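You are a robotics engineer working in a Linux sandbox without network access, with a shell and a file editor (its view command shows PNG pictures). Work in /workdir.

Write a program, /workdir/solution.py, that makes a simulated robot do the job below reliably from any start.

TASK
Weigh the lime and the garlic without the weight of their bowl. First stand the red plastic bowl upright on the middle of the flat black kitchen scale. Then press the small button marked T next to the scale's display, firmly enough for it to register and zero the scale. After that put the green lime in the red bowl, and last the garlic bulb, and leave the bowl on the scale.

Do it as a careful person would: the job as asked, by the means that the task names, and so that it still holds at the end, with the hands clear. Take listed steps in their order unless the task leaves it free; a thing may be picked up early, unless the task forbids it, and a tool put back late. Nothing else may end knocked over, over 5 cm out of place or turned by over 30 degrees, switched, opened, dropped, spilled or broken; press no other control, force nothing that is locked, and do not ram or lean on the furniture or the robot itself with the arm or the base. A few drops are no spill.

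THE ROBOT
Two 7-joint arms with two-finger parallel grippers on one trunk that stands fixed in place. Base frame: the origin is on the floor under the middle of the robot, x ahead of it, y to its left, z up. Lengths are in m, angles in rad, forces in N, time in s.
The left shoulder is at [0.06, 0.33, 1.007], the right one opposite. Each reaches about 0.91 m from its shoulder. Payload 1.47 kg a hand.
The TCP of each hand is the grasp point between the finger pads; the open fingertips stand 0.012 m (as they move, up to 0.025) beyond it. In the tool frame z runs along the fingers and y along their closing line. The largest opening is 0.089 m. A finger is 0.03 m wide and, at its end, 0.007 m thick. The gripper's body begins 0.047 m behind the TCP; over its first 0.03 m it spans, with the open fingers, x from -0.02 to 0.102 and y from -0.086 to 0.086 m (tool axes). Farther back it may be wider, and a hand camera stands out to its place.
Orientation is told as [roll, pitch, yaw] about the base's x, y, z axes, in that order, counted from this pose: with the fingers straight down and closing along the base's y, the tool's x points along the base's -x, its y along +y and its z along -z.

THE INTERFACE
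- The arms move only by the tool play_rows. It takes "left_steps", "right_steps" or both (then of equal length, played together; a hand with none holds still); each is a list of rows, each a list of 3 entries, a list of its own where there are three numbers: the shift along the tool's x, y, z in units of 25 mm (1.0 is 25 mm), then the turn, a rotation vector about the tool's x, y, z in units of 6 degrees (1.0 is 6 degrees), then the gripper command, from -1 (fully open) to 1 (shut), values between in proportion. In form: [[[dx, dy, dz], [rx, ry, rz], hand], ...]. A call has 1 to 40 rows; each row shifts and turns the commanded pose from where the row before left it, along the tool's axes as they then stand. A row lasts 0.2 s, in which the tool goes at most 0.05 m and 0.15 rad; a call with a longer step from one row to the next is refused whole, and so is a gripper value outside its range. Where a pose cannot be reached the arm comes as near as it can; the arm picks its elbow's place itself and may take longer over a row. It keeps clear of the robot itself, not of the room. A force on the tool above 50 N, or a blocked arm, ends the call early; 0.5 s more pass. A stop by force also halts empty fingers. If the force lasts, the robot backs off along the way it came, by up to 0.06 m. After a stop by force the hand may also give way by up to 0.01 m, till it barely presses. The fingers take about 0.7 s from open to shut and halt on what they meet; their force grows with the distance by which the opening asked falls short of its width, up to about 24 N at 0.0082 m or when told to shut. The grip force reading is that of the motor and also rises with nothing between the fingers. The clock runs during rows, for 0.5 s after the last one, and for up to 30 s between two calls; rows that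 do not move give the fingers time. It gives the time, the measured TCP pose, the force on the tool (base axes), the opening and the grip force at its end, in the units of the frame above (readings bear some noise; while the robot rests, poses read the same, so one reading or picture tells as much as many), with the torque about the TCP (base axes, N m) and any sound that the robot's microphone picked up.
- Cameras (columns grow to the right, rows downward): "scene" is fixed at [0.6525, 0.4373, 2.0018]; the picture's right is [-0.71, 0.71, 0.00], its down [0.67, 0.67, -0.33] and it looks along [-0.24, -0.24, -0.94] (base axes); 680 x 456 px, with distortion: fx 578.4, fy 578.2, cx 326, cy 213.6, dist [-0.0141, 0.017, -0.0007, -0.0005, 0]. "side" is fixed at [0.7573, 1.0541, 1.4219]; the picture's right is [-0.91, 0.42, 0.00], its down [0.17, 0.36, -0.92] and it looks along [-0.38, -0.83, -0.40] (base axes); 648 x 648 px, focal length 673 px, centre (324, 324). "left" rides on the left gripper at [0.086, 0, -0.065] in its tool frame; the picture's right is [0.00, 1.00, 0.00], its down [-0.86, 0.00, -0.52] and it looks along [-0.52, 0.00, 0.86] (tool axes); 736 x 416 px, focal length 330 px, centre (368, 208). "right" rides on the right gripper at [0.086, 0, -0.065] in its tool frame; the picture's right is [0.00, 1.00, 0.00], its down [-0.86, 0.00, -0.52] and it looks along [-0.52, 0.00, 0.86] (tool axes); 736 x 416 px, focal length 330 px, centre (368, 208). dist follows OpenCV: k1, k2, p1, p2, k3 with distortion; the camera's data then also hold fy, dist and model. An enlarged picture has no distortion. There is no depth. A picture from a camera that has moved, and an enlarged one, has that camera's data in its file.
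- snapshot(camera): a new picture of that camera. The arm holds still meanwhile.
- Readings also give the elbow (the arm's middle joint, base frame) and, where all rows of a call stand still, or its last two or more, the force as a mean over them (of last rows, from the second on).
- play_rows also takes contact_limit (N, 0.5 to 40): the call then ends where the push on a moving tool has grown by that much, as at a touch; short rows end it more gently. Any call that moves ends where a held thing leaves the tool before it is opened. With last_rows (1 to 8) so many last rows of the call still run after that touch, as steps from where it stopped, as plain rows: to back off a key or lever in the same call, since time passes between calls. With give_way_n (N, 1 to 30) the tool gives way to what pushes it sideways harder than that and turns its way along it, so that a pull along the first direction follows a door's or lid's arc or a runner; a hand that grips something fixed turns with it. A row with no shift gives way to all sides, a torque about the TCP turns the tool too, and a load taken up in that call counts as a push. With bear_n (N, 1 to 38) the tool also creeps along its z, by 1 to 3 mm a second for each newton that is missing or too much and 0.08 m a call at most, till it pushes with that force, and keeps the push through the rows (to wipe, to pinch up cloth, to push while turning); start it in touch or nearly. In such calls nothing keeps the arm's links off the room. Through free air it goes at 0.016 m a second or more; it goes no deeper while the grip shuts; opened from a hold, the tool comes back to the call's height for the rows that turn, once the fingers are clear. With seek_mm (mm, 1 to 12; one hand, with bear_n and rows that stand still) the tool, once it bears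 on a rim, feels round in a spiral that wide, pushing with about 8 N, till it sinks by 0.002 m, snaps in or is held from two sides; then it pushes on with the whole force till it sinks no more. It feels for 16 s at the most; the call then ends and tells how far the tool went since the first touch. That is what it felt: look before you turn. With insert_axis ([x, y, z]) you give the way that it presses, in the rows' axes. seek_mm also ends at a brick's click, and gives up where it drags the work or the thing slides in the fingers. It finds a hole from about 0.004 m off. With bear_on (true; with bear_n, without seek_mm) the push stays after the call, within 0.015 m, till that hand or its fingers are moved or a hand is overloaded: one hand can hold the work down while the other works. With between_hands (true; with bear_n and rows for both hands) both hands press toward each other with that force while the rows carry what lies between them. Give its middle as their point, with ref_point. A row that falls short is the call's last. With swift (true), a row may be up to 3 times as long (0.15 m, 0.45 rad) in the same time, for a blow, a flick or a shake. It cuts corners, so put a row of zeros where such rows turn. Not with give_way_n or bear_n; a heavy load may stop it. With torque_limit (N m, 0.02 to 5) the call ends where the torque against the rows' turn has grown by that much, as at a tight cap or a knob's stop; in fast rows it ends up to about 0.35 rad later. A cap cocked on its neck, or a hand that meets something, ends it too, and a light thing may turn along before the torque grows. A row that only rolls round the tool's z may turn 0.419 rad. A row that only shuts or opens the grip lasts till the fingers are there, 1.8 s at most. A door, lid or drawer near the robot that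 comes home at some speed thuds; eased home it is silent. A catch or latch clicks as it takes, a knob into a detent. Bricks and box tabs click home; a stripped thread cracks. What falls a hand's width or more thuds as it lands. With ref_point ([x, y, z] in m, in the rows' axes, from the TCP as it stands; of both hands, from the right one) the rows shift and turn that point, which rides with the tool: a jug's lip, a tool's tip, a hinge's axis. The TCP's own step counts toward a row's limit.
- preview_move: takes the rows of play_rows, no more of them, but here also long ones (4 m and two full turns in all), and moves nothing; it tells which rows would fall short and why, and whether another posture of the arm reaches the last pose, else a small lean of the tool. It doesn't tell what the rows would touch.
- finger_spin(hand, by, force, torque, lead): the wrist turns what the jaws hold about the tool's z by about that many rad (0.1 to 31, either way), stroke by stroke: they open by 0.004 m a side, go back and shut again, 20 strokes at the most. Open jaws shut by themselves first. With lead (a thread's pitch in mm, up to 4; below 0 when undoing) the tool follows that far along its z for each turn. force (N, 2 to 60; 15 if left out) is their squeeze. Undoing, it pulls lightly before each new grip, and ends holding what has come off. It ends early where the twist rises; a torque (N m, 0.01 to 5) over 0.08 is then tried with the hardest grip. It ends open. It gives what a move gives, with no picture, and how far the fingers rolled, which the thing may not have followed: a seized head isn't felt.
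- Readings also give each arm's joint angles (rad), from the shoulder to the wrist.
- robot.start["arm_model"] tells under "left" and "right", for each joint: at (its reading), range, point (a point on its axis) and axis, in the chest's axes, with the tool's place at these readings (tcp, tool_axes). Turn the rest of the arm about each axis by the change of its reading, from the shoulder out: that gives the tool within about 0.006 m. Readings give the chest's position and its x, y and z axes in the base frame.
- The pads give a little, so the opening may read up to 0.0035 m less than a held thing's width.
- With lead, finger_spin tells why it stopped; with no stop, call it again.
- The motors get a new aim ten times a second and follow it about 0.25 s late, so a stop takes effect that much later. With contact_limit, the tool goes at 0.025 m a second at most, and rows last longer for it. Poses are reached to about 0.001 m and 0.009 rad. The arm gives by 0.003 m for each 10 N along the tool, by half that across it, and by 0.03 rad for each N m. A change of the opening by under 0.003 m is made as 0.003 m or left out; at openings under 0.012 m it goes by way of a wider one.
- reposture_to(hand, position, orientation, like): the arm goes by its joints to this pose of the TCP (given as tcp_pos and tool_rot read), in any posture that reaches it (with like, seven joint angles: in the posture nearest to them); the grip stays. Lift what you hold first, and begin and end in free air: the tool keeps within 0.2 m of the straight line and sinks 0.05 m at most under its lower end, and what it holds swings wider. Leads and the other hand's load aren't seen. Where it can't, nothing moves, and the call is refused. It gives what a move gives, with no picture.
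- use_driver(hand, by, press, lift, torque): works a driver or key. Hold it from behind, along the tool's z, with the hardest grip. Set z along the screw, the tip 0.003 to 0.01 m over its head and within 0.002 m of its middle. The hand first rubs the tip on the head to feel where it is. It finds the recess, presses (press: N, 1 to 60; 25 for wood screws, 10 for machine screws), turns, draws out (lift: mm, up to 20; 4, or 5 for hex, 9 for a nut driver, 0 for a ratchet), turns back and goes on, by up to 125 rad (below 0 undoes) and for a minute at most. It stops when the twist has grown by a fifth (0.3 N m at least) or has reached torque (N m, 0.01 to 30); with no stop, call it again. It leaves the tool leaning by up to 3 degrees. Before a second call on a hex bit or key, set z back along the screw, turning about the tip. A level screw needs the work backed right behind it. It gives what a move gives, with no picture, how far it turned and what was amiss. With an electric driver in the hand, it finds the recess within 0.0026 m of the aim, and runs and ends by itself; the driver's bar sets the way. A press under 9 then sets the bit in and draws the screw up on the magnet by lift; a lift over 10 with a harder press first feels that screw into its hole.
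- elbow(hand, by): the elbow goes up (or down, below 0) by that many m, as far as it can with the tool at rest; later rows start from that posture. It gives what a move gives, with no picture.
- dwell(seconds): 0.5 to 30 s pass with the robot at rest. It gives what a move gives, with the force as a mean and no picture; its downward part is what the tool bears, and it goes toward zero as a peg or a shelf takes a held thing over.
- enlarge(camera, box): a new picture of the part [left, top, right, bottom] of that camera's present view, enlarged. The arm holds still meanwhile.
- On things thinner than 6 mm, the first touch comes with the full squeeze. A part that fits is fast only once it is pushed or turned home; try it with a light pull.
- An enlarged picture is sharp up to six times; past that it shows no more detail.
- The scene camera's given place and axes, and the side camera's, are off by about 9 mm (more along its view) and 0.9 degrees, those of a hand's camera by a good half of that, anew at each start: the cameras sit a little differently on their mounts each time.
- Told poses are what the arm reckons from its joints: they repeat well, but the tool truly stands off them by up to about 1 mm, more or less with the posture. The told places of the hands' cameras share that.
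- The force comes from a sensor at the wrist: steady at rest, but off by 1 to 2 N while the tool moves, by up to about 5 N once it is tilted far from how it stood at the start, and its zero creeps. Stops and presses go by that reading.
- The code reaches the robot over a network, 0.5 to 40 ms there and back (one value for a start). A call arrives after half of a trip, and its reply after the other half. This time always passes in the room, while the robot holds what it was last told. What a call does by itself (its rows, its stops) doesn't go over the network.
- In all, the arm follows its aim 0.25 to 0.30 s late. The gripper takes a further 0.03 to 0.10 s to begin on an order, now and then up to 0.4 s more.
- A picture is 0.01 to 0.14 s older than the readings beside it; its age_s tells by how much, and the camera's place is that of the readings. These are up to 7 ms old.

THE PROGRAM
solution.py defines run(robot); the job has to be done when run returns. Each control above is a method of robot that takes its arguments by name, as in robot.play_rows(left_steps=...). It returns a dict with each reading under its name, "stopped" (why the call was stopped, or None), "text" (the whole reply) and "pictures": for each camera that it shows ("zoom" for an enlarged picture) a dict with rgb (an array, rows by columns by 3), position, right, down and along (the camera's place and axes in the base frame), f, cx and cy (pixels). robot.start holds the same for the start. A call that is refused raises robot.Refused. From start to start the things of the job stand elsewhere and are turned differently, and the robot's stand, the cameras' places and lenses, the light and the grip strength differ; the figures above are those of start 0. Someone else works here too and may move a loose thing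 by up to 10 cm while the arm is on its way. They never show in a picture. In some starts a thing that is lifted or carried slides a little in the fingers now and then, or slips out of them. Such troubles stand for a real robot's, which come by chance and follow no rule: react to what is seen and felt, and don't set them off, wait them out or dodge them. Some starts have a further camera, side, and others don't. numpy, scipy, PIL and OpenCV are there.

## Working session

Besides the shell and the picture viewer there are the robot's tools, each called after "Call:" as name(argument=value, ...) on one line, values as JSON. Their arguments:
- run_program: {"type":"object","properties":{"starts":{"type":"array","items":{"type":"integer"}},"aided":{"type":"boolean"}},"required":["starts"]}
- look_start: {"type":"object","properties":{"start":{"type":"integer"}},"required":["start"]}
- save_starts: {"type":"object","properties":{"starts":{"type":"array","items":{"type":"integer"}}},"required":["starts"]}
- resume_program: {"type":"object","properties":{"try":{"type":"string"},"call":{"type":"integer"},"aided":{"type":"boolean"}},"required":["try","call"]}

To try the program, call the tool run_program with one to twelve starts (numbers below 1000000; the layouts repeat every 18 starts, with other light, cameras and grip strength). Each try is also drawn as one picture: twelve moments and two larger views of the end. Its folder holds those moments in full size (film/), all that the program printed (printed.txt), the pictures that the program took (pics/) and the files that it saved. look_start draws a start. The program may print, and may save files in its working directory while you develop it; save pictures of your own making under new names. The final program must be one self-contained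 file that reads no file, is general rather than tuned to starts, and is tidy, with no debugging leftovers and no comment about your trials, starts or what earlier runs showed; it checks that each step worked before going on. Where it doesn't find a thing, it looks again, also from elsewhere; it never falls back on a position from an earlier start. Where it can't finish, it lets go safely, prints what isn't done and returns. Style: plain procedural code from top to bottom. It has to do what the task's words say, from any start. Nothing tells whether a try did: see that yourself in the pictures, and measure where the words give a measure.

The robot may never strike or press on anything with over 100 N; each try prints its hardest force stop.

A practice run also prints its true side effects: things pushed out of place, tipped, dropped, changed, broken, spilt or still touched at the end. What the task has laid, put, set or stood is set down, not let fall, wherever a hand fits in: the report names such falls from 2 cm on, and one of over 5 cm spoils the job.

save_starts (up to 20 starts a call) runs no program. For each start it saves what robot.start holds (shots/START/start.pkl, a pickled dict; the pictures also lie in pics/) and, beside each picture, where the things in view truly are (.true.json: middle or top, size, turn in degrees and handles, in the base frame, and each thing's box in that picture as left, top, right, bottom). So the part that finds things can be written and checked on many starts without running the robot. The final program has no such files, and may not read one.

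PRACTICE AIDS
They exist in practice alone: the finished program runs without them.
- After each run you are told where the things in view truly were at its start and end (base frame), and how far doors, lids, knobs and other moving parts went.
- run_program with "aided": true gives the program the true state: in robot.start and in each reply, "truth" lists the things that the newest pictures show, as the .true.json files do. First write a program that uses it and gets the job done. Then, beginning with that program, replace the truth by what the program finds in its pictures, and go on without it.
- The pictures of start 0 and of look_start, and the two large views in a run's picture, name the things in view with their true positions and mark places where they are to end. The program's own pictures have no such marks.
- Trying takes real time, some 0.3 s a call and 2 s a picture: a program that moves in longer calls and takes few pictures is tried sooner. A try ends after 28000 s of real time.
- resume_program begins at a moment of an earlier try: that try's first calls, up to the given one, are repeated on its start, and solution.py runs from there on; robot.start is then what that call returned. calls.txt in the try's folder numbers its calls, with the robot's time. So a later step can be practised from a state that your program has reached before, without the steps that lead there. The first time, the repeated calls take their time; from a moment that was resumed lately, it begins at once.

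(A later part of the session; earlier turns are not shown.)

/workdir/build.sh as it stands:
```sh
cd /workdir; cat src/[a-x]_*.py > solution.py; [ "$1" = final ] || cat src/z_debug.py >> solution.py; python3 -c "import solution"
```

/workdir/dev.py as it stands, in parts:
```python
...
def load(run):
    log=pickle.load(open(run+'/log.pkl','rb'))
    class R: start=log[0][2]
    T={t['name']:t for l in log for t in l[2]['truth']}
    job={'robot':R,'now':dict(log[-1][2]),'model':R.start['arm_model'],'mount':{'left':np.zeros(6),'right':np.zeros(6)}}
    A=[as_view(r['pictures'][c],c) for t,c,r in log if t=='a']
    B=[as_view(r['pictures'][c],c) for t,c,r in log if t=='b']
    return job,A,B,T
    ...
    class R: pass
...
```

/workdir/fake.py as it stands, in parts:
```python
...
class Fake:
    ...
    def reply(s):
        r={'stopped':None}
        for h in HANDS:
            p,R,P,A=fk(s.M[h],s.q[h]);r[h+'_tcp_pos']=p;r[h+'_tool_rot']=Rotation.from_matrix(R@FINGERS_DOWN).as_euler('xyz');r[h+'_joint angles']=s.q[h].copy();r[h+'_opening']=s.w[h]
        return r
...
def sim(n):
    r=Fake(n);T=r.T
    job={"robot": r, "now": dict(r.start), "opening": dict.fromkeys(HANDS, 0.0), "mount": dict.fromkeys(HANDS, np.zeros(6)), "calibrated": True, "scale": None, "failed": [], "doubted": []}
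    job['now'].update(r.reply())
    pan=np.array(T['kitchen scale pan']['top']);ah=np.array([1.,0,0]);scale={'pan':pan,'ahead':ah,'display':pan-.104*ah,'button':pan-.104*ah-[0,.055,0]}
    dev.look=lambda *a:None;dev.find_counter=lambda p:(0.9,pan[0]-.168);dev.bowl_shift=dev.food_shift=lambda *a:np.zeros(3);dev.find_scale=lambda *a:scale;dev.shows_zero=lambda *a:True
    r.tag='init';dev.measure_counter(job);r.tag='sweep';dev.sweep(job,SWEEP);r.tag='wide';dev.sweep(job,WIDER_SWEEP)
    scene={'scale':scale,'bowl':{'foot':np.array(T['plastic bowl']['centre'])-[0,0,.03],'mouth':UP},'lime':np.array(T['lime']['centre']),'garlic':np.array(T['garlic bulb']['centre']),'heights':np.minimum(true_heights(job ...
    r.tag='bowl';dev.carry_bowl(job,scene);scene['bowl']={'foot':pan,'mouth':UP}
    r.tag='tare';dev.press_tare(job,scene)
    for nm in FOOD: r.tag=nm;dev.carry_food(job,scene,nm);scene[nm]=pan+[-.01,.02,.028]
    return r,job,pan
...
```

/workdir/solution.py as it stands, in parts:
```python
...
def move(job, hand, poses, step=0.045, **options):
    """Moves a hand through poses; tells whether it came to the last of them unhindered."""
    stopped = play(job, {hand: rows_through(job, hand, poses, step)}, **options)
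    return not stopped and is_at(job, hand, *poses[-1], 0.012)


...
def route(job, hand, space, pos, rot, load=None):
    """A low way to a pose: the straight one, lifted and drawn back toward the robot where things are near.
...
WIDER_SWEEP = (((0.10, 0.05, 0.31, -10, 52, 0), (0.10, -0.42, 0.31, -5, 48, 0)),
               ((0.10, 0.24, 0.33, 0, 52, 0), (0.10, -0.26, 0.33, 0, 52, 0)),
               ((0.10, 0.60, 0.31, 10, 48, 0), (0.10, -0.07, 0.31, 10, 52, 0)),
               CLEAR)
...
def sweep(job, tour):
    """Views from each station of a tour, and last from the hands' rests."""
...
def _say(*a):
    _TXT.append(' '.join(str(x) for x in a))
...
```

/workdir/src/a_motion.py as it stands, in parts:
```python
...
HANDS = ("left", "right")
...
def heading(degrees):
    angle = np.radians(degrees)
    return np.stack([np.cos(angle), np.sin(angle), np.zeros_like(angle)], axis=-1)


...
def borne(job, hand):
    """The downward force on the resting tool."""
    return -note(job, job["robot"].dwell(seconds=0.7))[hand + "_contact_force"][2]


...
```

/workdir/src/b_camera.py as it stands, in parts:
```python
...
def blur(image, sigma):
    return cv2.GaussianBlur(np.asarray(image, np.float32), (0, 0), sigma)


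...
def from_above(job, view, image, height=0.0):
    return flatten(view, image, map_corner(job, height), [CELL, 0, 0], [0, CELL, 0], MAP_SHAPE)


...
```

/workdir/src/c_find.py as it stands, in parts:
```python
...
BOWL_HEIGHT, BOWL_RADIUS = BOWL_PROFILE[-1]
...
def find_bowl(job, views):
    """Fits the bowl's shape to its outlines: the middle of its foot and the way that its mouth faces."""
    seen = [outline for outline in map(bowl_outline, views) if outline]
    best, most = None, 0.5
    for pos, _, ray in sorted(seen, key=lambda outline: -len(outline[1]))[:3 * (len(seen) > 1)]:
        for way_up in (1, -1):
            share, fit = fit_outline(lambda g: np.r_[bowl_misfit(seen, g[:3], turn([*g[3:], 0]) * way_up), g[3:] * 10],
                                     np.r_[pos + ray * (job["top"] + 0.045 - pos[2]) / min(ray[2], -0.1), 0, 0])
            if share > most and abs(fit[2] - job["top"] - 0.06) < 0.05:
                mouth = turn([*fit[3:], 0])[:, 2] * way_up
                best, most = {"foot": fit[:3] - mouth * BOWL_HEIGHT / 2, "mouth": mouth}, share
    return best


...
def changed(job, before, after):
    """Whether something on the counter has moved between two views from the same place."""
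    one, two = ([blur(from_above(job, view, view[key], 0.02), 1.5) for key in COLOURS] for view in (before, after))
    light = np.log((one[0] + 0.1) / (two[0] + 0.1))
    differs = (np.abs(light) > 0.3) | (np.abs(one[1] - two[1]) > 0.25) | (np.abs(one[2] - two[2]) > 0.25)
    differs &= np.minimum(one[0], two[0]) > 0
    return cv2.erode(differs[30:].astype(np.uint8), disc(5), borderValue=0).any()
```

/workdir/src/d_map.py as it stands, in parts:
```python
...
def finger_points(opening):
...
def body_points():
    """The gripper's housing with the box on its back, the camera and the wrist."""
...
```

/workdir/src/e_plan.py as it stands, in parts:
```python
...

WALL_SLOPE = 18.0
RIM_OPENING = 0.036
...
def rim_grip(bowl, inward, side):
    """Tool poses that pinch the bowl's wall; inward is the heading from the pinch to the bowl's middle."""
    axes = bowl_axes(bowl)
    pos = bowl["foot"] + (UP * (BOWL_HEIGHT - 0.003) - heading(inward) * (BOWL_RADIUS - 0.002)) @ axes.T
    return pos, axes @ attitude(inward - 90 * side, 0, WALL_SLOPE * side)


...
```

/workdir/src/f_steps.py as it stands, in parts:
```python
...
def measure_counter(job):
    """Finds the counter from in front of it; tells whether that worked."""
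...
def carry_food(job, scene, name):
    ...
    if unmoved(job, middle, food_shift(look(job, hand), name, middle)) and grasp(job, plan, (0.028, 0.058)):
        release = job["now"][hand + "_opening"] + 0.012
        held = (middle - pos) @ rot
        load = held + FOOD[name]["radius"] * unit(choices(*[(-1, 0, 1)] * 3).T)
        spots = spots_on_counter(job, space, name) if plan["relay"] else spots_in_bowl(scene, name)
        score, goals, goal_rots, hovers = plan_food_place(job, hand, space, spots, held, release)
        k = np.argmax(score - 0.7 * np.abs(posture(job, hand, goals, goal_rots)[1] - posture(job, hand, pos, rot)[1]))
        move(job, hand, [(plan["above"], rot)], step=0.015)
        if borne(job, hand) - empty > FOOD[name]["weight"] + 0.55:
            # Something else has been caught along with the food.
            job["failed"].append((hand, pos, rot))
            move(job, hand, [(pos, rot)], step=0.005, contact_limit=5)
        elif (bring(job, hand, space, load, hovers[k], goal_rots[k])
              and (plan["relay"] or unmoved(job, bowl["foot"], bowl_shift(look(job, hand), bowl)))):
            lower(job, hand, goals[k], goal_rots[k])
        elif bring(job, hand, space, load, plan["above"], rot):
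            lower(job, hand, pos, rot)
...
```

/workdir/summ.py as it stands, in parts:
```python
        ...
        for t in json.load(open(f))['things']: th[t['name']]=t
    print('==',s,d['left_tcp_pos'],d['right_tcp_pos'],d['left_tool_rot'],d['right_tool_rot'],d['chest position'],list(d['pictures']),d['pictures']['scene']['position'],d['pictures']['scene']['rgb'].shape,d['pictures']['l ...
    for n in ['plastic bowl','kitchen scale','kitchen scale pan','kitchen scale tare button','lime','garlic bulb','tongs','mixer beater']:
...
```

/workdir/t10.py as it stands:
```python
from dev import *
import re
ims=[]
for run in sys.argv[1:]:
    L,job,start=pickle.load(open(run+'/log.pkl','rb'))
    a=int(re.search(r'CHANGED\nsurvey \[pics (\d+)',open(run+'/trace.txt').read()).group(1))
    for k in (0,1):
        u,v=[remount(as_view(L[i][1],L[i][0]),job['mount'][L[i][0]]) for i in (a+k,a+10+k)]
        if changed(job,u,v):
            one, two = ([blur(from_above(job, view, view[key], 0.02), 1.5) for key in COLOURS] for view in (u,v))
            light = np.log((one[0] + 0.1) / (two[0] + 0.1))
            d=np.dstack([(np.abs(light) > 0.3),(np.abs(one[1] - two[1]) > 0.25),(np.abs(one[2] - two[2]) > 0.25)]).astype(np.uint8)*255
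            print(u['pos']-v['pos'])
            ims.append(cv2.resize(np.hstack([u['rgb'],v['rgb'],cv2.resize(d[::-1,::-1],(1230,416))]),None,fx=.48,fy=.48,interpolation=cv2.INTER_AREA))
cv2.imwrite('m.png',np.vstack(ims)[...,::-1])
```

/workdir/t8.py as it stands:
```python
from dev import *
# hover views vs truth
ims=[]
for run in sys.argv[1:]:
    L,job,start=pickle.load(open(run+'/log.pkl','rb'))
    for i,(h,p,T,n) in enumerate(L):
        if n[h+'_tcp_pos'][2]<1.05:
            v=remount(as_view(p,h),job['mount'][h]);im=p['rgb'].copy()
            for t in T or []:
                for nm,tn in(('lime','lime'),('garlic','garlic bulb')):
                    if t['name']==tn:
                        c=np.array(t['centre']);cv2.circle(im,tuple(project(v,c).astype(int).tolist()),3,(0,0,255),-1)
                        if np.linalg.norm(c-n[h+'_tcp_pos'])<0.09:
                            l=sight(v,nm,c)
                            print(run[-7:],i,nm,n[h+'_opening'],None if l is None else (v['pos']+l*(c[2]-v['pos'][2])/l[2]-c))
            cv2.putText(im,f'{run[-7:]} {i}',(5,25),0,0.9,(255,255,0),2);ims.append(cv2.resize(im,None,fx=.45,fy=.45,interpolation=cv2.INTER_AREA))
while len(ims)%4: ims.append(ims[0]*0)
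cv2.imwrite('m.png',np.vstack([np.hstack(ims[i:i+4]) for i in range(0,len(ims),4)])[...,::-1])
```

View /workdir/runs/008_start17/film.png

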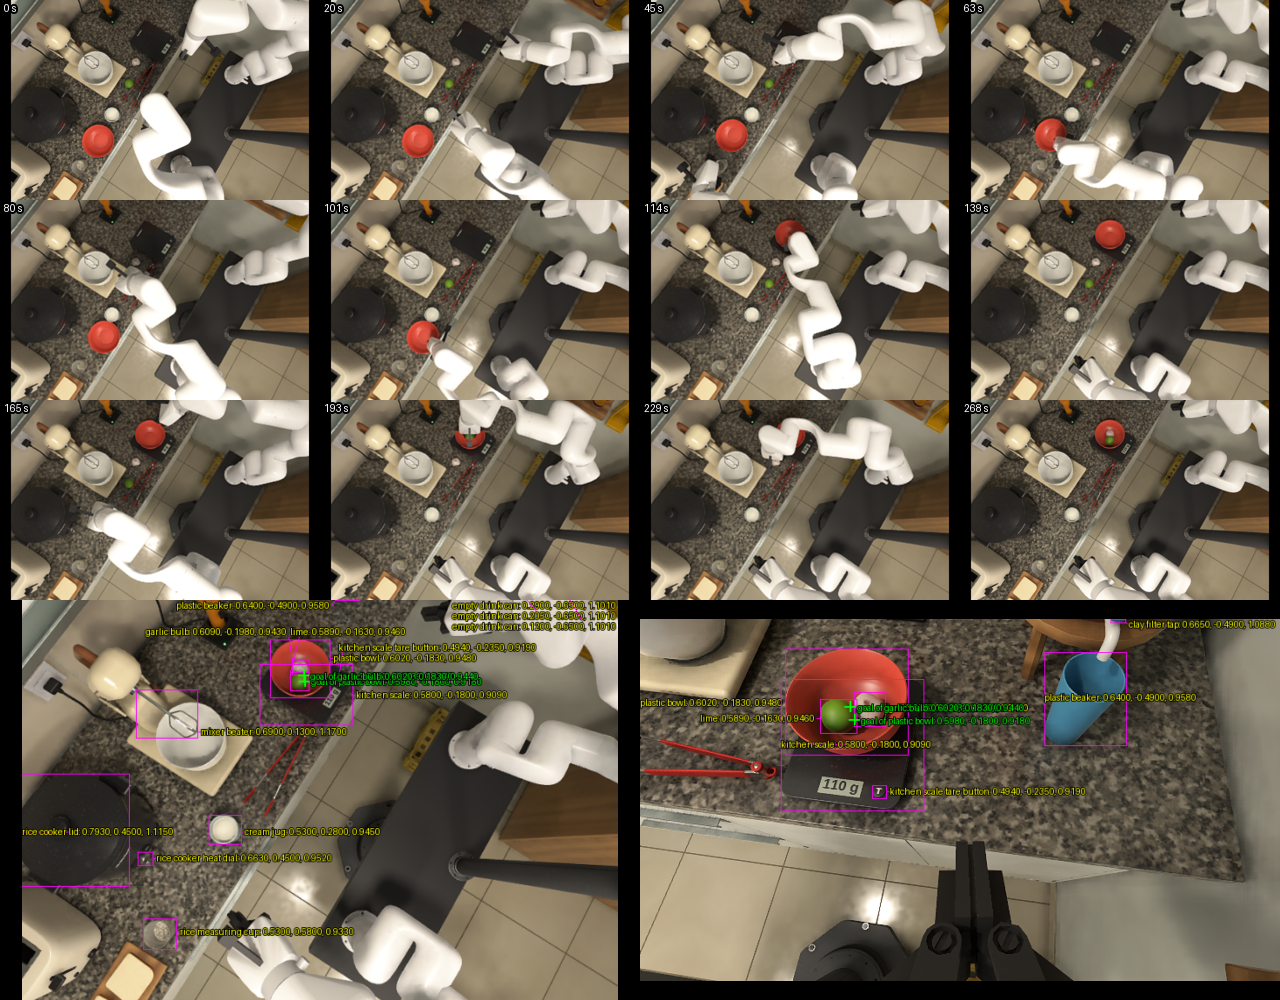

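```bash
cd /workdir && python3 - <<'E'
p='src/c_find.py';s=open(p).read()
s=s.replace('''    differs &= np.minimum(one[0], two[0]) > 0
''','''    for view in (before, after):
        differs &= blur(from_above(job, view, np.ones_like(view["grey"]), 0.02), 1.5) > 0.99
''')
s=s.replace('abs(fit[2] - job["top"] - 0.06) < 0.05','0.01 < fit[2] - job["top"] < 0.16')
open(p,'w').write(s)
p='src/e_plan.py';s=open(p).read()
s=s.replace("WALL_SLOPE = 18.0","WALL_SLOPE = 19.0").replace("(BOWL_HEIGHT - 0.003) - heading(inward) * (BOWL_RADIUS - 0.002)","(BOWL_HEIGHT - 0.009) - heading(inward) * (BOWL_RADIUS - 0.003)")
open(p,'w').write(s)
p='src/f_steps.py';s=open(p).read()
s=s.replace('["weight"] + 0.55','["weight"] + 0.75')
open(p,'w').write(s)
p='src/a_motion.py';s=open(p).read()
s=s.replace("seconds=0.7","seconds=1.0")
open(p,'w').write(s)
E
python3 t10.py runs/008_start15 2>&1 | tail -1
cat > t11.py <<'E'
from fake import *
for n in range(18):
    r=Fake(n);job={"robot": r, "now": dict(r.start), "opening": dict.fromkeys(HANDS, 0.0)};job['now'].update(r.reply())
    pan=np.array(r.T['kitchen scale pan']['top']);o=pan-[.648,-.18,.918]
    dev.look=lambda *a:None;dev.find_counter=lambda p:(0.9,pan[0]-.168);dev.measure_counter(job)
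    pts=np.vstack([finger_points(.089),body_points()])
    P={h:np.array([p+pts@R.T for t,hh,q,_,p,R in r.log if hh==h]) - o for h in HANDS}
    X=P['right'].reshape(-1,3);d=np.linalg.norm(np.maximum(np.abs(X-[.26,-.68,1.08])-[.15,.08,.082],0),axis=1)
    print(n,np.round(r.start['right_tcp_pos']-o,2),np.round(r.start['left_tcp_pos']-o,2),'cans %.3f (start %.3f)'%(d.min(),d[:len(pts)].min()),'ymin %.2f ymax %.2f xmax %.2f zmin %.2f'%(X[:,1].min(),P['left'][...,1].max(),max(P[h][...,0].max() for h in HANDS),min(P[h][...,2].min() for h in HANDS)))
E
python3 t11.py
```

```text
ValueError: need at least one array to concatenate
0 [ 0.38 -0.08  1.19] [0.31 0.65 1.18] cans 0.141 (start 0.437) ymin -0.46 ymax 0.72 xmax 0.48 zmin 1.15
1 [ 0.26 -0.04  1.26] [0.28 0.25 1.23] cans 0.190 (start 0.487) ymin -0.42 ymax 0.54 xmax 0.44 zmin 1.15
2 [ 0.33 -0.06  1.21] [0.3  0.22 1.26] cans 0.190 (start 0.462) ymin -0.41 ymax 0.54 xmax 0.44 zmin 1.15
3 [ 0.35 -0.08  1.23] [0.37 0.22 1.21] cans 0.239 (start 0.449) ymin -0.36 ymax 0.59 xmax 0.48 zmin 1.15
4 [ 0.35 -0.02  1.26] [0.43 0.2  1.19] cans 0.239 (start 0.511) ymin -0.36 ymax 0.59 xmax 0.53 zmin 1.15
5 [ 0.38 -0.08  1.18] [0.34 0.19 1.22] cans 0.141 (start 0.428) ymin -0.46 ymax 0.49 xmax 0.48 zmin 1.15
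6 [ 0.3  -0.06  1.28] [0.33 0.26 1.25] cans 0.190 (start 0.483) ymin -0.41 ymax 0.54 xmax 0.45 zmin 1.15
7 [ 0.36 -0.08  1.27] [0.39 0.19 1.19] cans 0.141 (start 0.457) ymin -0.46 ymax 0.49 xmax 0.51 zmin 1.15
8 [ 0.25 -0.07  1.28] [0.32 0.18 1.2 ] cans 0.190 (start 0.468) ymin -0.41 ymax 0.54 xmax 0.44 zmin 1.15
9 [ 0.37 -0.08  1.18] [0.33 0.26 1.28] cans 0.190 (start 0.438) ymin -0.41 ymax 0.54 xmax 0.48 zmin 1.15
10 [ 0.3  -0.08  1.21] [0.32 0.23 1.18] cans 0.239 (start 0.441) ymin -0.36 ymax 0.59 xmax 0.44 zmin 1.15
11 [ 0.37 -0.08  1.22] [0.36 0.22 1.19] cans 0.190 (start 0.444) ymin -0.41 ymax 0.54 xmax 0.47 zmin 1.15
12 [ 0.26 -0.04  1.28] [0.29 0.25 1.24] cans 0.190 (start 0.499) ymin -0.42 ymax 0.54 xmax 0.44 zmin 1.15
13 [ 0.37 -0.07  1.2 ] [0.34 0.25 1.26] cans 0.190 (start 0.447) ymin -0.41 ymax 0.54 xmax 0.48 zmin 1.15
14 [ 0.44 -0.07  1.15] [0.4  0.18 1.22] cans 0.141 (start 0.443) ymin -0.46 ymax 0.49 xmax 0.53 zmin 1.14
15 [ 0.37 -0.08  1.18] [0.36 0.21 1.25] cans 0.190 (start 0.433) ymin -0.41 ymax 0.54 xmax 0.47 zmin 1.15
16 [ 0.38 -0.08  1.19] [0.33 0.21 1.23] cans 0.141 (start 0.435) ymin -0.46 ymax 0.49 xmax 0.48 zmin 1.15
17 [ 0.42 -0.12  1.22] [0.4  0.17 1.22] cans 0.141 (start 0.403) ymin -0.46 ymax 0.49 xmax 0.53 zmin 1.15
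```

```bash
cd /workdir && cat > test_hinder.py <<'E'


_bring = bring; _cut = {}; _sv = survey
def bring(job, hand, space, load, pos, rot):
    key = round(float(np.ptp(load[:, 0])), 4) if len(load) < 40 else 'bowl'
    _cut[key] = _cut.get(key, 0) + 1
    if _cut[key] == 1:
        rng = np.random.default_rng(int(job['robot'].start['pictures']['scene']['rgb'].sum()) + len(_cut))
        way = route(job, hand, space, pos, rot, load); f = rng.uniform(0.25, 0.9); _say('CUT', key, f)
        move(job, hand, way[:int(len(way) * f) + 1])
    return _cut[key] > 2 and _bring(job, hand, space, load, pos, rot)
def survey(job):
    if job['calibrated'] and not job.get('wide'):
        job['wide'] = sweep(job, WIDER_SWEEP) and True
    return _sv(job)
E
sh build.sh; cat test_hinder.py >> solution.py; python3 -c "import solution"
```

```text
(no output)
```

Call:
run_program(starts=[100,101,102,103,104,105], aided=true)

```text
start 100: the program ran to its end; ended at 298 s after 233 calls; force stops 0; side effects: none; picture: runs/009_start100/film.png
truly, at the start (base frame, m): plastic bowl middle [0.609, 0.331, 0.93], turned 8.0 degrees; kitchen scale pan top [0.698, -0.28, 0.918], turned -90.0 degrees; kitchen scale tare button middle [0.594, -0.335, 0.919], slid to -0.0 (shut 0.0, open 0.002); lime middle [0.678, 0.053, 0.921], turned 85.0 degrees; garlic bulb middle [0.731, -0.151, 0.918], turned -176.0 degrees; cream jug middle [0.63, 0.18, 0.945], turned 90.0 degrees; tongs middle [0.59, -0.034, 0.915], turned 90.0 degrees
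truly, at the end (base frame, m): plastic bowl middle [0.698, -0.281, 0.948], turned -54.0 degrees; kitchen scale pan top [0.698, -0.28, 0.918], turned -90.0 degrees; kitchen scale tare button middle [0.594, -0.335, 0.919], slid to -0.0 (shut 0.0, open 0.002); lime middle [0.727, -0.279, 0.946], turned 1.0 degrees; garlic bulb middle [0.666, -0.272, 0.945], turned -140.0 degrees; rice measuring cup middle [0.63, 0.48, 0.933], turned 90.0 degrees; kitchen scale middle [0.68, -0.28, 0.909], turned -90.0 degrees; cream jug middle [0.63, 0.18, 0.945], turned 90.0 degrees; rice cooker heat dial middle [0.763, 0.35, 0.952], turned to 210.0 degrees (shut 210.0, open 0.0); bread slice middle [0.631, 0.617, 0.917]; clay filter tap middle [0.765, -0.59, 1.088], turned to 0.0 degrees (shut 0.0, open 60.0); plastic beaker middle [0.74, -0.59, 0.958], turned 90.0 degrees; bread board middle [0.63, 0.675, 0.905], turned 92.0 degrees; toaster browning dial middle [0.741, 0.61, 0.938], turned to 100.0 degrees (shut 0.0, open 250.0); tongs middle [0.59, -0.034, 0.915], turned 90.0 degrees; rice cooker lid middle [0.893, 0.35, 1.115], turned -90.0 degrees
truly, parts that move: kitchen scale tare button slides from 0 (shut) to 2 (open) mm: -0 at the start, -0 to 2 on the way, -0 at the end; rice cooker heat dial turns from 210 (shut) to 0 (open) degrees: 210 at the start, 210 to 210 on the way, 210 at the end; clay filter tap turns from 0 (shut) to 60 (open) degrees: 0 at the start, 0 to 0 on the way, 0 at the end; toaster browning dial turns from 0 (shut) to 250 (open) degrees: 100 at the start, 100 to 100 on the way, 100 at the end; mixer beater turns from 0 (shut) to 360 (open) degrees: -0 at the start, -0 to -0 on the way, -0 at the end; mixer head turns from 0 (shut) to 55 (open) degrees: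 55 at the start, 55 to 55 on the way, 55 at the end; torch switch turns from -10 (shut) to 10 (open) degrees: -10 at the start, -10 to -10 on the way, -10 at the end; toaster cancel button slides from 0 (shut) to 2 (open) mm: -0 at the start, -0 to -0 on the way, -0 at the end
The lime and the garlic are in the bowl on the zeroed scale.

start 101: the program ran to its end; ended at 344 s after 276 calls; force stops 0; side effects: garlic bulb was let fall 2 cm into its place; picture: runs/009_start101/film.png
truly, at the start (base frame, m): plastic bowl middle [0.559, 0.378, 0.93], turned 79.0 degrees; kitchen scale pan top [0.648, -0.23, 0.918], turned -90.0 degrees; kitchen scale tare button middle [0.544, -0.285, 0.919], slid to -0.0 (shut 0.0, open 0.002); lime middle [0.628, 0.102, 0.921], turned 85.0 degrees; garlic bulb middle [0.608, -0.019, 0.918], turned 155.0 degrees; tongs middle [0.54, 0.016, 0.915], turned 90.0 degrees; cream jug middle [0.58, 0.23, 0.945], turned 90.0 degrees; mixer beater middle [0.74, 0.08, 1.17], turned to -0.0 degrees (shut 0.0, open 360.0); kitchen scale middle [0.63, -0.23, 0.909], turned -90.0 degrees
truly, at the end (base frame, m): plastic bowl middle [0.653, -0.224, 0.948], turned -5.0 degrees; kitchen scale pan top [0.648, -0.23, 0.918], turned -90.0 degrees; kitchen scale tare button middle [0.544, -0.285, 0.919], slid to -0.0 (shut 0.0, open 0.002); lime middle [0.646, -0.201, 0.946], turned 61.0 degrees; garlic bulb middle [0.667, -0.244, 0.94], turned -18.0 degrees; rice measuring cup middle [0.58, 0.53, 0.933], turned 90.0 degrees; cream jug middle [0.582, 0.238, 0.945], turned 92.0 degrees; clay filter tap middle [0.715, -0.54, 1.088], turned to 0.0 degrees (shut 0.0, open 60.0); kitchen scale middle [0.63,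 -0.23, 0.909], turned -90.0 degrees; rice cooker heat dial middle [0.713, 0.4, 0.952], turned to 210.0 degrees (shut 210.0, open 0.0); plastic beaker middle [0.69, -0.54, 0.958], turned 90.0 degrees; bread slice middle [0.581, 0.667, 0.917]; rice cooker lid middle [0.843, 0.4, 1.115], turned -90.0 degrees; toaster browning dial middle [0.692, 0.66, 0.938], turned to 100.0 degrees (shut 0.0, open 250.0)
truly, parts that move: kitchen scale tare button slides from 0 (shut) to 2 (open) mm: -0 at the start, -0 to 2 on the way, -0 at the end; mixer beater turns from 0 (shut) to 360 (open) degrees: -0 at the start, -0 to -0 on the way, -0 at the end; rice cooker heat dial turns from 210 (shut) to 0 (open) degrees: 210 at the start, 210 to 210 on the way, 210 at the end; clay filter tap turns from 0 (shut) to 60 (open) degrees: 0 at the start, 0 to 0 on the way, 0 at the end; toaster browning dial turns from 0 (shut) to 250 (open) degrees: 100 at the start, 100 to 100 on the way, 100 at the end; mixer head turns from 0 (shut) to 55 (open) degrees: 55 at the start, 55 to 55 on the way, 55 at the end; torch switch turns from -10 (shut) to 10 (open) degrees: -10 at the start, -10 to -10 on the way, -10 at the end; toaster cancel button slides from 0 (shut) to 2 (open) mm: -0 at the start, -0 to -0 on the way, -0 at the end
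The lime and the garlic are in the bowl on the zeroed scale.

start 102: the program ran to its end; ended at 338 s after 266 calls; force stops 0; side effects: none; picture: runs/009_start102/film.png
truly, at the start (base frame, m): plastic bowl middle [0.65, 0.38, 0.93], turned 90.0 degrees; kitchen scale pan top [0.698, -0.23, 0.918], turned -90.0 degrees; kitchen scale tare button middle [0.594, -0.285, 0.919], slid to -0.0 (shut 0.0, open 0.002); lime middle [0.703, -0.07, 0.921], turned 93.0 degrees; garlic bulb middle [0.669, 0.011, 0.918], turned 70.0 degrees; rice measuring cup middle [0.63, 0.53, 0.933], turned 90.0 degrees; bread slice middle [0.631, 0.667, 0.917]; tongs middle [0.59, 0.016, 0.915], turned 90.0 degrees; bread board middle [0.63, 0.725, 0.905], turned 92.0 degrees; bread slice middle [0.631, 0.782, 0.917]
truly, at the end (base frame, m): plastic bowl middle [0.691, -0.237, 0.948], turned 67.0 degrees; kitchen scale pan top [0.698, -0.23, 0.918], turned -90.0 degrees; kitchen scale tare button middle [0.594, -0.285, 0.919], slid to -0.0 (shut 0.0, open 0.002); lime middle [0.666, -0.236, 0.945], turned 49.0 degrees; garlic bulb middle [0.714, -0.228, 0.943], turned 11.0 degrees; rice measuring cup middle [0.63, 0.53, 0.933], turned 90.0 degrees; cream jug middle [0.63, 0.23, 0.945], turned 90.0 degrees; empty drink can middle [0.39, -0.7, 1.101], turned -180.0 degrees; clay filter tap middle [0.765, -0.54, 1.088], turned to 0.0 degrees (shut 0.0, open 60.0); empty drink can middle [0.305, -0.7, 1.101], turned -140.0 degrees; kitchen scale middle [0.68, -0.23, 0.909], turned -90.0 degrees; rice cooker heat dial middle [0.763, 0.4, 0.952], turned to 210.0 degrees (shut 210.0, open 0.0); plastic beaker middle [0.74, -0.54, 0.958], turned 90.0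 degrees; bread slice middle [0.631, 0.667, 0.917]; empty drink can middle [0.22, -0.7, 1.101], turned -100.0 degrees; rice cooker lid middle [0.893, 0.4, 1.115], turned -90.0 degrees
truly, parts that move: kitchen scale tare button slides from 0 (shut) to 2 (open) mm: -0 at the start, -0 to 2 on the way, -0 at the end; mixer beater turns from 0 (shut) to 360 (open) degrees: -0 at the start, -0 to -0 on the way, -0 at the end; clay filter tap turns from 0 (shut) to 60 (open) degrees: 0 at the start, 0 to 0 on the way, 0 at the end; rice cooker heat dial turns from 210 (shut) to 0 (open) degrees: 210 at the start, 210 to 210 on the way, 210 at the end; toaster browning dial turns from 0 (shut) to 250 (open) degrees: 100 at the start, 100 to 100 on the way, 100 at the end; mixer head turns from 0 (shut) to 55 (open) degrees: 55 at the start, 55 to 55 on the way, 55 at the end; torch switch turns from -10 (shut) to 10 (open) degrees: -10 at the start, -10 to -10 on the way, -10 at the end; toaster lever slides from 0 (shut) to 76 (open) mm: -0 at the start, -0 to -0 on the way, -0 at the end
The lime and the garlic are in the bowl on the zeroed scale.

start 103: the program ran to its end; ended at 305 s after 235 calls; force stops 0; side effects: tongs tipped; tongs was pushed out of place; picture: runs/009_start103/film.png
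truly, at the start (base frame, m): plastic bowl middle [0.6, 0.38, 0.93], turned 90.0 degrees; kitchen scale pan top [0.648, -0.23, 0.918], turned -90.0 degrees; kitchen scale tare button middle [0.544, -0.285, 0.919], slid to -0.0 (shut 0.0, open 0.002); lime middle [0.615, 0.125, 0.921], turned 3.0 degrees; garlic bulb middle [0.62, -0.032, 0.918], turned 24.0 degrees; tongs middle [0.54, 0.016, 0.915], turned 90.0 degrees; kitchen scale middle [0.63, -0.23, 0.909], turned -90.0 degrees; cream jug middle [0.58, 0.23, 0.945], turned 90.0 degrees; mixer beater middle [0.74, 0.08, 1.17], turned to -0.0 degrees (shut 0.0, open 360.0)
truly, at the end (base frame, m): plastic bowl middle [0.642, -0.227, 0.948], turned -5.0 degrees; kitchen scale pan top [0.648, -0.23, 0.918], turned -90.0 degrees; kitchen scale tare button middle [0.544, -0.285, 0.919], slid to -0.0 (shut 0.0, open 0.002); lime middle [0.662, -0.228, 0.946], turned -29.0 degrees; garlic bulb middle [0.635, -0.198, 0.944], turned -14.0 degrees; rice measuring cup middle [0.58, 0.53, 0.933], turned 90.0 degrees; cream jug middle [0.58, 0.23, 0.945], turned 90.0 degrees; empty drink can middle [0.34, -0.7, 1.101], turned -180.0 degrees; clay filter tap middle [0.715, -0.54, 1.088], turned to 0.0 degrees (shut 0.0, open 60.0); kitchen scale middle [0.63, -0.23, 0.909], turned -90.0 degrees; rice cooker heat dial middle [0.713, 0.4, 0.952], turned to 210.0 degrees (shut 210.0, open 0.0); empty drink can middle [0.255, -0.7, 1.101], turned -140.0 degrees; plastic beaker middle [0.69, -0.54, 0.958], turned 90.0 degrees; bread slice middle [0.581, 0.667, 0.917]; empty drink can middle [0.17, -0.7, 1.101], turned -100.0 degrees; rice cooker lid middle [0.843, 0.4, 1.115], turned -90.0 degrees
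truly, parts that move: kitchen scale tare button slides from 0 (shut) to 2 (open) mm: -0 at the start, -0 to 2 on the way, -0 at the end; mixer beater turns from 0 (shut) to 360 (open) degrees: -0 at the start, -0 to -0 on the way, -0 at the end; rice cooker heat dial turns from 210 (shut) to 0 (open) degrees: 210 at the start, 210 to 210 on the way, 210 at the end; clay filter tap turns from 0 (shut) to 60 (open) degrees: 0 at the start, 0 to 0 on the way, 0 at the end; mixer head turns from 0 (shut) to 55 (open) degrees: 55 at the start, 55 to 55 on the way, 55 at the end; toaster browning dial turns from 0 (shut) to 250 (open) degrees: 100 at the start, 100 to 100 on the way, 100 at the end; toaster lever slides from 0 (shut) to 76 (open) mm: -0 at the start, -0 to -0 on the way, -0 at the end; counter top drawer slides from 0 (shut) to 360 (open) mm: 0 at the start, 0 to 0 on the way, 0 at the end
The lime and the garlic are in the bowl on the zeroed scale.

start 104: the program ran to its end; ended at 678 s after 662 calls; force stops 0; side effects: none; picture: runs/009_start104/film.png
truly, at the start (base frame, m): plastic bowl middle [0.55, 0.43, 0.93], turned 90.0 degrees; kitchen scale pan top [0.598, -0.18, 0.918], turned -90.0 degrees; kitchen scale tare button middle [0.494, -0.235, 0.919], slid to -0.0 (shut 0.0, open 0.002); lime middle [0.553, 0.057, 0.921], turned 19.0 degrees; garlic bulb middle [0.61, -0.048, 0.918], turned 73.0 degrees; cream jug middle [0.53, 0.28, 0.945], turned 90.0 degrees; tongs middle [0.49, 0.066, 0.915], turned 90.0 degrees; mixer beater middle [0.69, 0.13, 1.17], turned to -0.0 degrees (shut 0.0, open 360.0); mixing bowl middle [0.72, 0.13, 0.978], turned 90.0 degrees
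truly, at the end (base frame, m): plastic bowl middle [0.596, -0.182, 0.948], turned 34.0 degrees; kitchen scale pan top [0.598, -0.18, 0.918], turned -90.0 degrees; kitchen scale tare button middle [0.494, -0.235, 0.919], slid to -0.0 (shut 0.0, open 0.002); lime middle [0.591, -0.149, 0.947], turned 3.0 degrees; garlic bulb middle [0.602, -0.126, 0.982], turned 56.0 degrees; empty drink can middle [0.29, -0.65, 1.101], turned -180.0 degrees; cream jug middle [0.527, 0.286, 0.945], turned 84.0 degrees; empty drink can middle [0.205, -0.65, 1.101], turned -140.0 degrees; clay filter tap middle [0.665, -0.49, 1.088], turned to 0.0 degrees (shut 0.0, open 60.0); rice measuring cup middle [0.53, 0.58, 0.933], turned 90.0 degrees; plastic beaker middle [0.64, -0.49, 0.958], turned 90.0 degrees; rice cooker heat dial middle [0.663, 0.45, 0.952], turned to 210.0 degrees (shut 210.0, open 0.0); empty drink can middle [0.12, -0.65, 1.101], turned -100.0 degrees; kitchen scale middle [0.58, -0.18, 0.909], turned -90.0 degrees; mixer beater middle [0.69, 0.13, 1.17], turned to -0.0 degrees (shut 0.0, open 360.0); rice cooker lid middle [0.793, 0.45, 1.115], turned -90.0 degrees
truly, parts that move: kitchen scale tare button slides from 0 (shut) to 2 (open) mm: -0 at the start, -0 to 2 on the way, -0 at the end; mixer beater turns from 0 (shut) to 360 (open) degrees: -0 at the start, -0 to -0 on the way, -0 at the end; clay filter tap turns from 0 (shut) to 60 (open) degrees: 0 at the start, 0 to 0 on the way, 0 at the end; rice cooker heat dial turns from 210 (shut) to 0 (open) degrees: 210 at the start, 210 to 210 on the way, 210 at the end; mixer head turns from 0 (shut) to 55 (open) degrees: 55 at the start, 55 to 55 on the way, 55 at the end; torch switch turns from -10 (shut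) to 10 (open) degrees: -10 at the start, -10 to -10 on the way, -10 at the end; toaster browning dial turns from 0 (shut) to 250 (open) degrees: 100 at the start, 100 to 100 on the way, 100 at the end; counter top drawer slides from 0 (shut) to 360 (open) mm: 0 at the start, 0 to 0 on the way, 0 at the end
Not in sight: garlic
Not in sight: garlic
Not in sight: garlic
Not in sight: garlic
Not in sight: garlic
Not in sight: garlic
Not in sight: garlic
Not in sight: garlic
Not done: put the garlic in the bowl

start 105: the program ran to its end; ended at 363 s after 290 calls; force stops 0; side effects: none; picture: runs/009_start105/film.png
truly, at the start (base frame, m): plastic bowl middle [0.589, 0.373, 0.93], turned -179.0 degrees; kitchen scale pan top [0.648, -0.23, 0.918], turned -90.0 degrees; kitchen scale tare button middle [0.544, -0.285, 0.919], slid to -0.0 (shut 0.0, open 0.002); lime middle [0.628, 0.102, 0.921], turned 85.0 degrees; garlic bulb middle [0.694, -0.098, 0.918], turned -157.0 degrees; bread slice middle [0.581, 0.667, 0.917]; rice measuring cup middle [0.58, 0.53, 0.933], turned 90.0 degrees; bread board middle [0.58, 0.725, 0.905], turned 92.0 degrees; bread slice middle [0.581, 0.782, 0.917]; tongs middle [0.54, 0.016, 0.915], turned 90.0 degrees; toaster browning dial middle [0.692, 0.66, 0.938], turned to 100.0 degrees (shut 0.0, open 250.0); toaster cancel button middle [0.695, 0.72, 0.938], slid to -0.0 (shut 0.0, open 0.002)
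truly, at the end (base frame, m): plastic bowl middle [0.646, -0.224, 0.948], turned 79.0 degrees; kitchen scale pan top [0.648, -0.23, 0.918], turned -90.0 degrees; kitchen scale tare button middle [0.544, -0.285, 0.919], slid to -0.0 (shut 0.0, open 0.002); lime middle [0.632, -0.198, 0.945], turned -56.0 degrees; garlic bulb middle [0.651, -0.243, 0.943], turned -161.0 degrees; rice measuring cup middle [0.58, 0.53, 0.933], turned 90.0 degrees; cream jug middle [0.581, 0.232, 0.945], turned 92.0 degrees; clay filter tap middle [0.715, -0.54, 1.088], turned to 0.0 degrees (shut 0.0, open 60.0); kitchen scale middle [0.63, -0.23, 0.909], turned -90.0 degrees; rice cooker heat dial middle [0.713, 0.4, 0.952], turned to 210.0 degrees (shut 210.0, open 0.0); plastic beaker middle [0.69, -0.54, 0.958], turned 90.0 degrees; bread slice middle [0.581, 0.667, 0.917]; rice cooker lid middle [0.843, 0.4, 1.115], turned -90.0 degrees; toaster browning dial middle [0.692, 0.66, 0.938], turned to 100.0 degrees (shut 0.0, open 250.0); bread board middle [0.58, 0.725, 0.905], turned 92.0 degrees
truly, parts that move: kitchen scale tare button slides from 0 (shut) to 2 (open) mm: -0 at the start, -0 to 2 on the way, -0 at the end; toaster browning dial turns from 0 (shut) to 250 (open) degrees: 100 at the start, 100 to 100 on the way, 100 at the end; toaster cancel button slides from 0 (shut) to 2 (open) mm: -0 at the start, -0 to -0 on the way, -0 at the end; mixer beater turns from 0 (shut) to 360 (open) degrees: -0 at the start, -0 to -0 on the way, -0 at the end; rice cooker heat dial turns from 210 (shut) to 0 (open) degrees: 210 at the start, 210 to 210 on the way, 210 at the end; clay filter tap turns from 0 (shut) to 60 (open) degrees: 0 at the start, 0 to 0 on the way, 0 at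 the end; mixer head turns from 0 (shut) to 55 (open) degrees: 55 at the start, 55 to 55 on the way, 55 at the end; torch switch turns from -10 (shut) to 10 (open) degrees: -10 at the start, -10 to -10 on the way, -10 at the end
The lime and the garlic are in the bowl on the zeroed scale.
```

```bash
cd /workdir; python3 brief.py runs/009*; grep -h CUT runs/009*/trace.txt | cut -c1-20 | tr '\n' ' '; python3 t8.py runs/009_start103 runs/009_start104 >/dev/null
```

```text
009_start100 | bowl 19.59 left (-90,-1,18) sh:4 w5.5 | bowl 24.1 right (-62,-7,8) sh:1 sh:3 sh:3 zero:T | lime 8.445 right (180,-16,-7) sh:2 w46.0 W0.9 | lime 12.89 right (-23,0,0) sh:1 w41.3 W0.8 sh:2 | garlic 6.789 right (-52,30,0) sh:1 w45.2 W0.5
009_start101 | bowl 23.21 left (-84,-1,18) sh:2 w6.0 w4.8 | bowl 24.1 right (-44,-18,31) sh:None | bowl 24.1 right (-44,-18,31) sh:None w6.4 w5.2 w5.6 sh:2 sh:2 zero:T | lime 9.578 right (172,-16,-7) sh:0 w46.3 W0.8 | lime 3.27 right (120,-8,0) sh:2 w46.3 W0.6 sh:0 | garlic 11.48 right (-7,10,0) sh:2 w47.2 W0.4
009_start102 | bowl 21.42 left (95,0,-18) sh:5 w5.3 | bowl 22.57 right (80,14,-27) sh:1 w6.0 sh:2 sh:3 zero:T | lime 11.52 right (75,10,-7) sh:1 w43.2 W0.9 | lime 11.79 right (68,10,0) sh:1 w45.2 W0.7 sh:2 | garlic 8.879 right (172,-16,0) sh:0 w44.7 W0.3 w37.5 | garlic -16.92 right (-7,10,0) sh:5 w46.0 W0.5 sh:2
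009_start103 | bowl 23.2 left (-85,0,19) sh:2 w5.2 | bowl 23.1 right (-37,-9,17) sh:1 w3.2 w2.8 sh:3 sh:3 zero:T | lime 5.909 right (172,-8,-7) sh:5 w43.6 W0.7 | lime -18.91 right (68,10,7) sh:2 w47.2 W0.9 sh:3 | garlic 11.66 right (142,0,0) sh:3 w45.6 W0.6
009_start104 | bowl 23.9 left (102,2,-19) sh:5 w6.0 | bowl 24.1 right (-43,-6,15) sh:2 w4.1 sh:2 sh:2 zero:T | lime 6.909 right (-7,10,0) sh:1 w43.7 W0.5 w43.2 | bowl 23.9 right (103,-38,-25) sh:4 w5.5 | garlic 10.84 right (112,0,0) sh:3 w45.6 W0.5 | bowl 24.1 right (-76,38,16) sh:0 w5.5 survey34 survey34 survey34 survey34 survey34 survey34 survey34 survey34
009_start105 | bowl 23.23 left (-85,-1,19) sh:2 w6.0 w3.2 | bowl 23.6 right (-56,-24,43) sh:None | bowl 24.1 right (-45,-11,38) sh:3 w4.8 w4.0 sh:2 sh:3 zero:T | lime 8.854 right (180,-16,-7) sh:1 w46.0 W0.8 | bowl 24.1 right (-85,2,20) sh:2 w5.2 | lime 0.8499 right (-7,0,0) sh:0 w41.6 W1.0 sh:2 | garlic 9.219 right (105,0,-7) sh:1 w42.8 w42.0 W0.3
CUT bowl 0.607210444 CUT 0.047 0.60692212 CUT 0.044 0.88705875 CUT bowl 0.445296340 CUT 0.047 0.57349351 CUT 0.044 0.79124418 CUT bowl 0.820983628 CUT 0.047 0.28289973 CUT 0.044 0.44027695 CUT bowl 0.761975023 CUT 0.047 0.34272666 CUT 0.044 0.56153418 CUT bowl 0.504283210 CUT 0.047 0.75823434 CUT 0.044 0.44173944 CUT bowl 0.436847105 CUT 0.047 0.69296872 CUT 0.044 0.82048716 
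```

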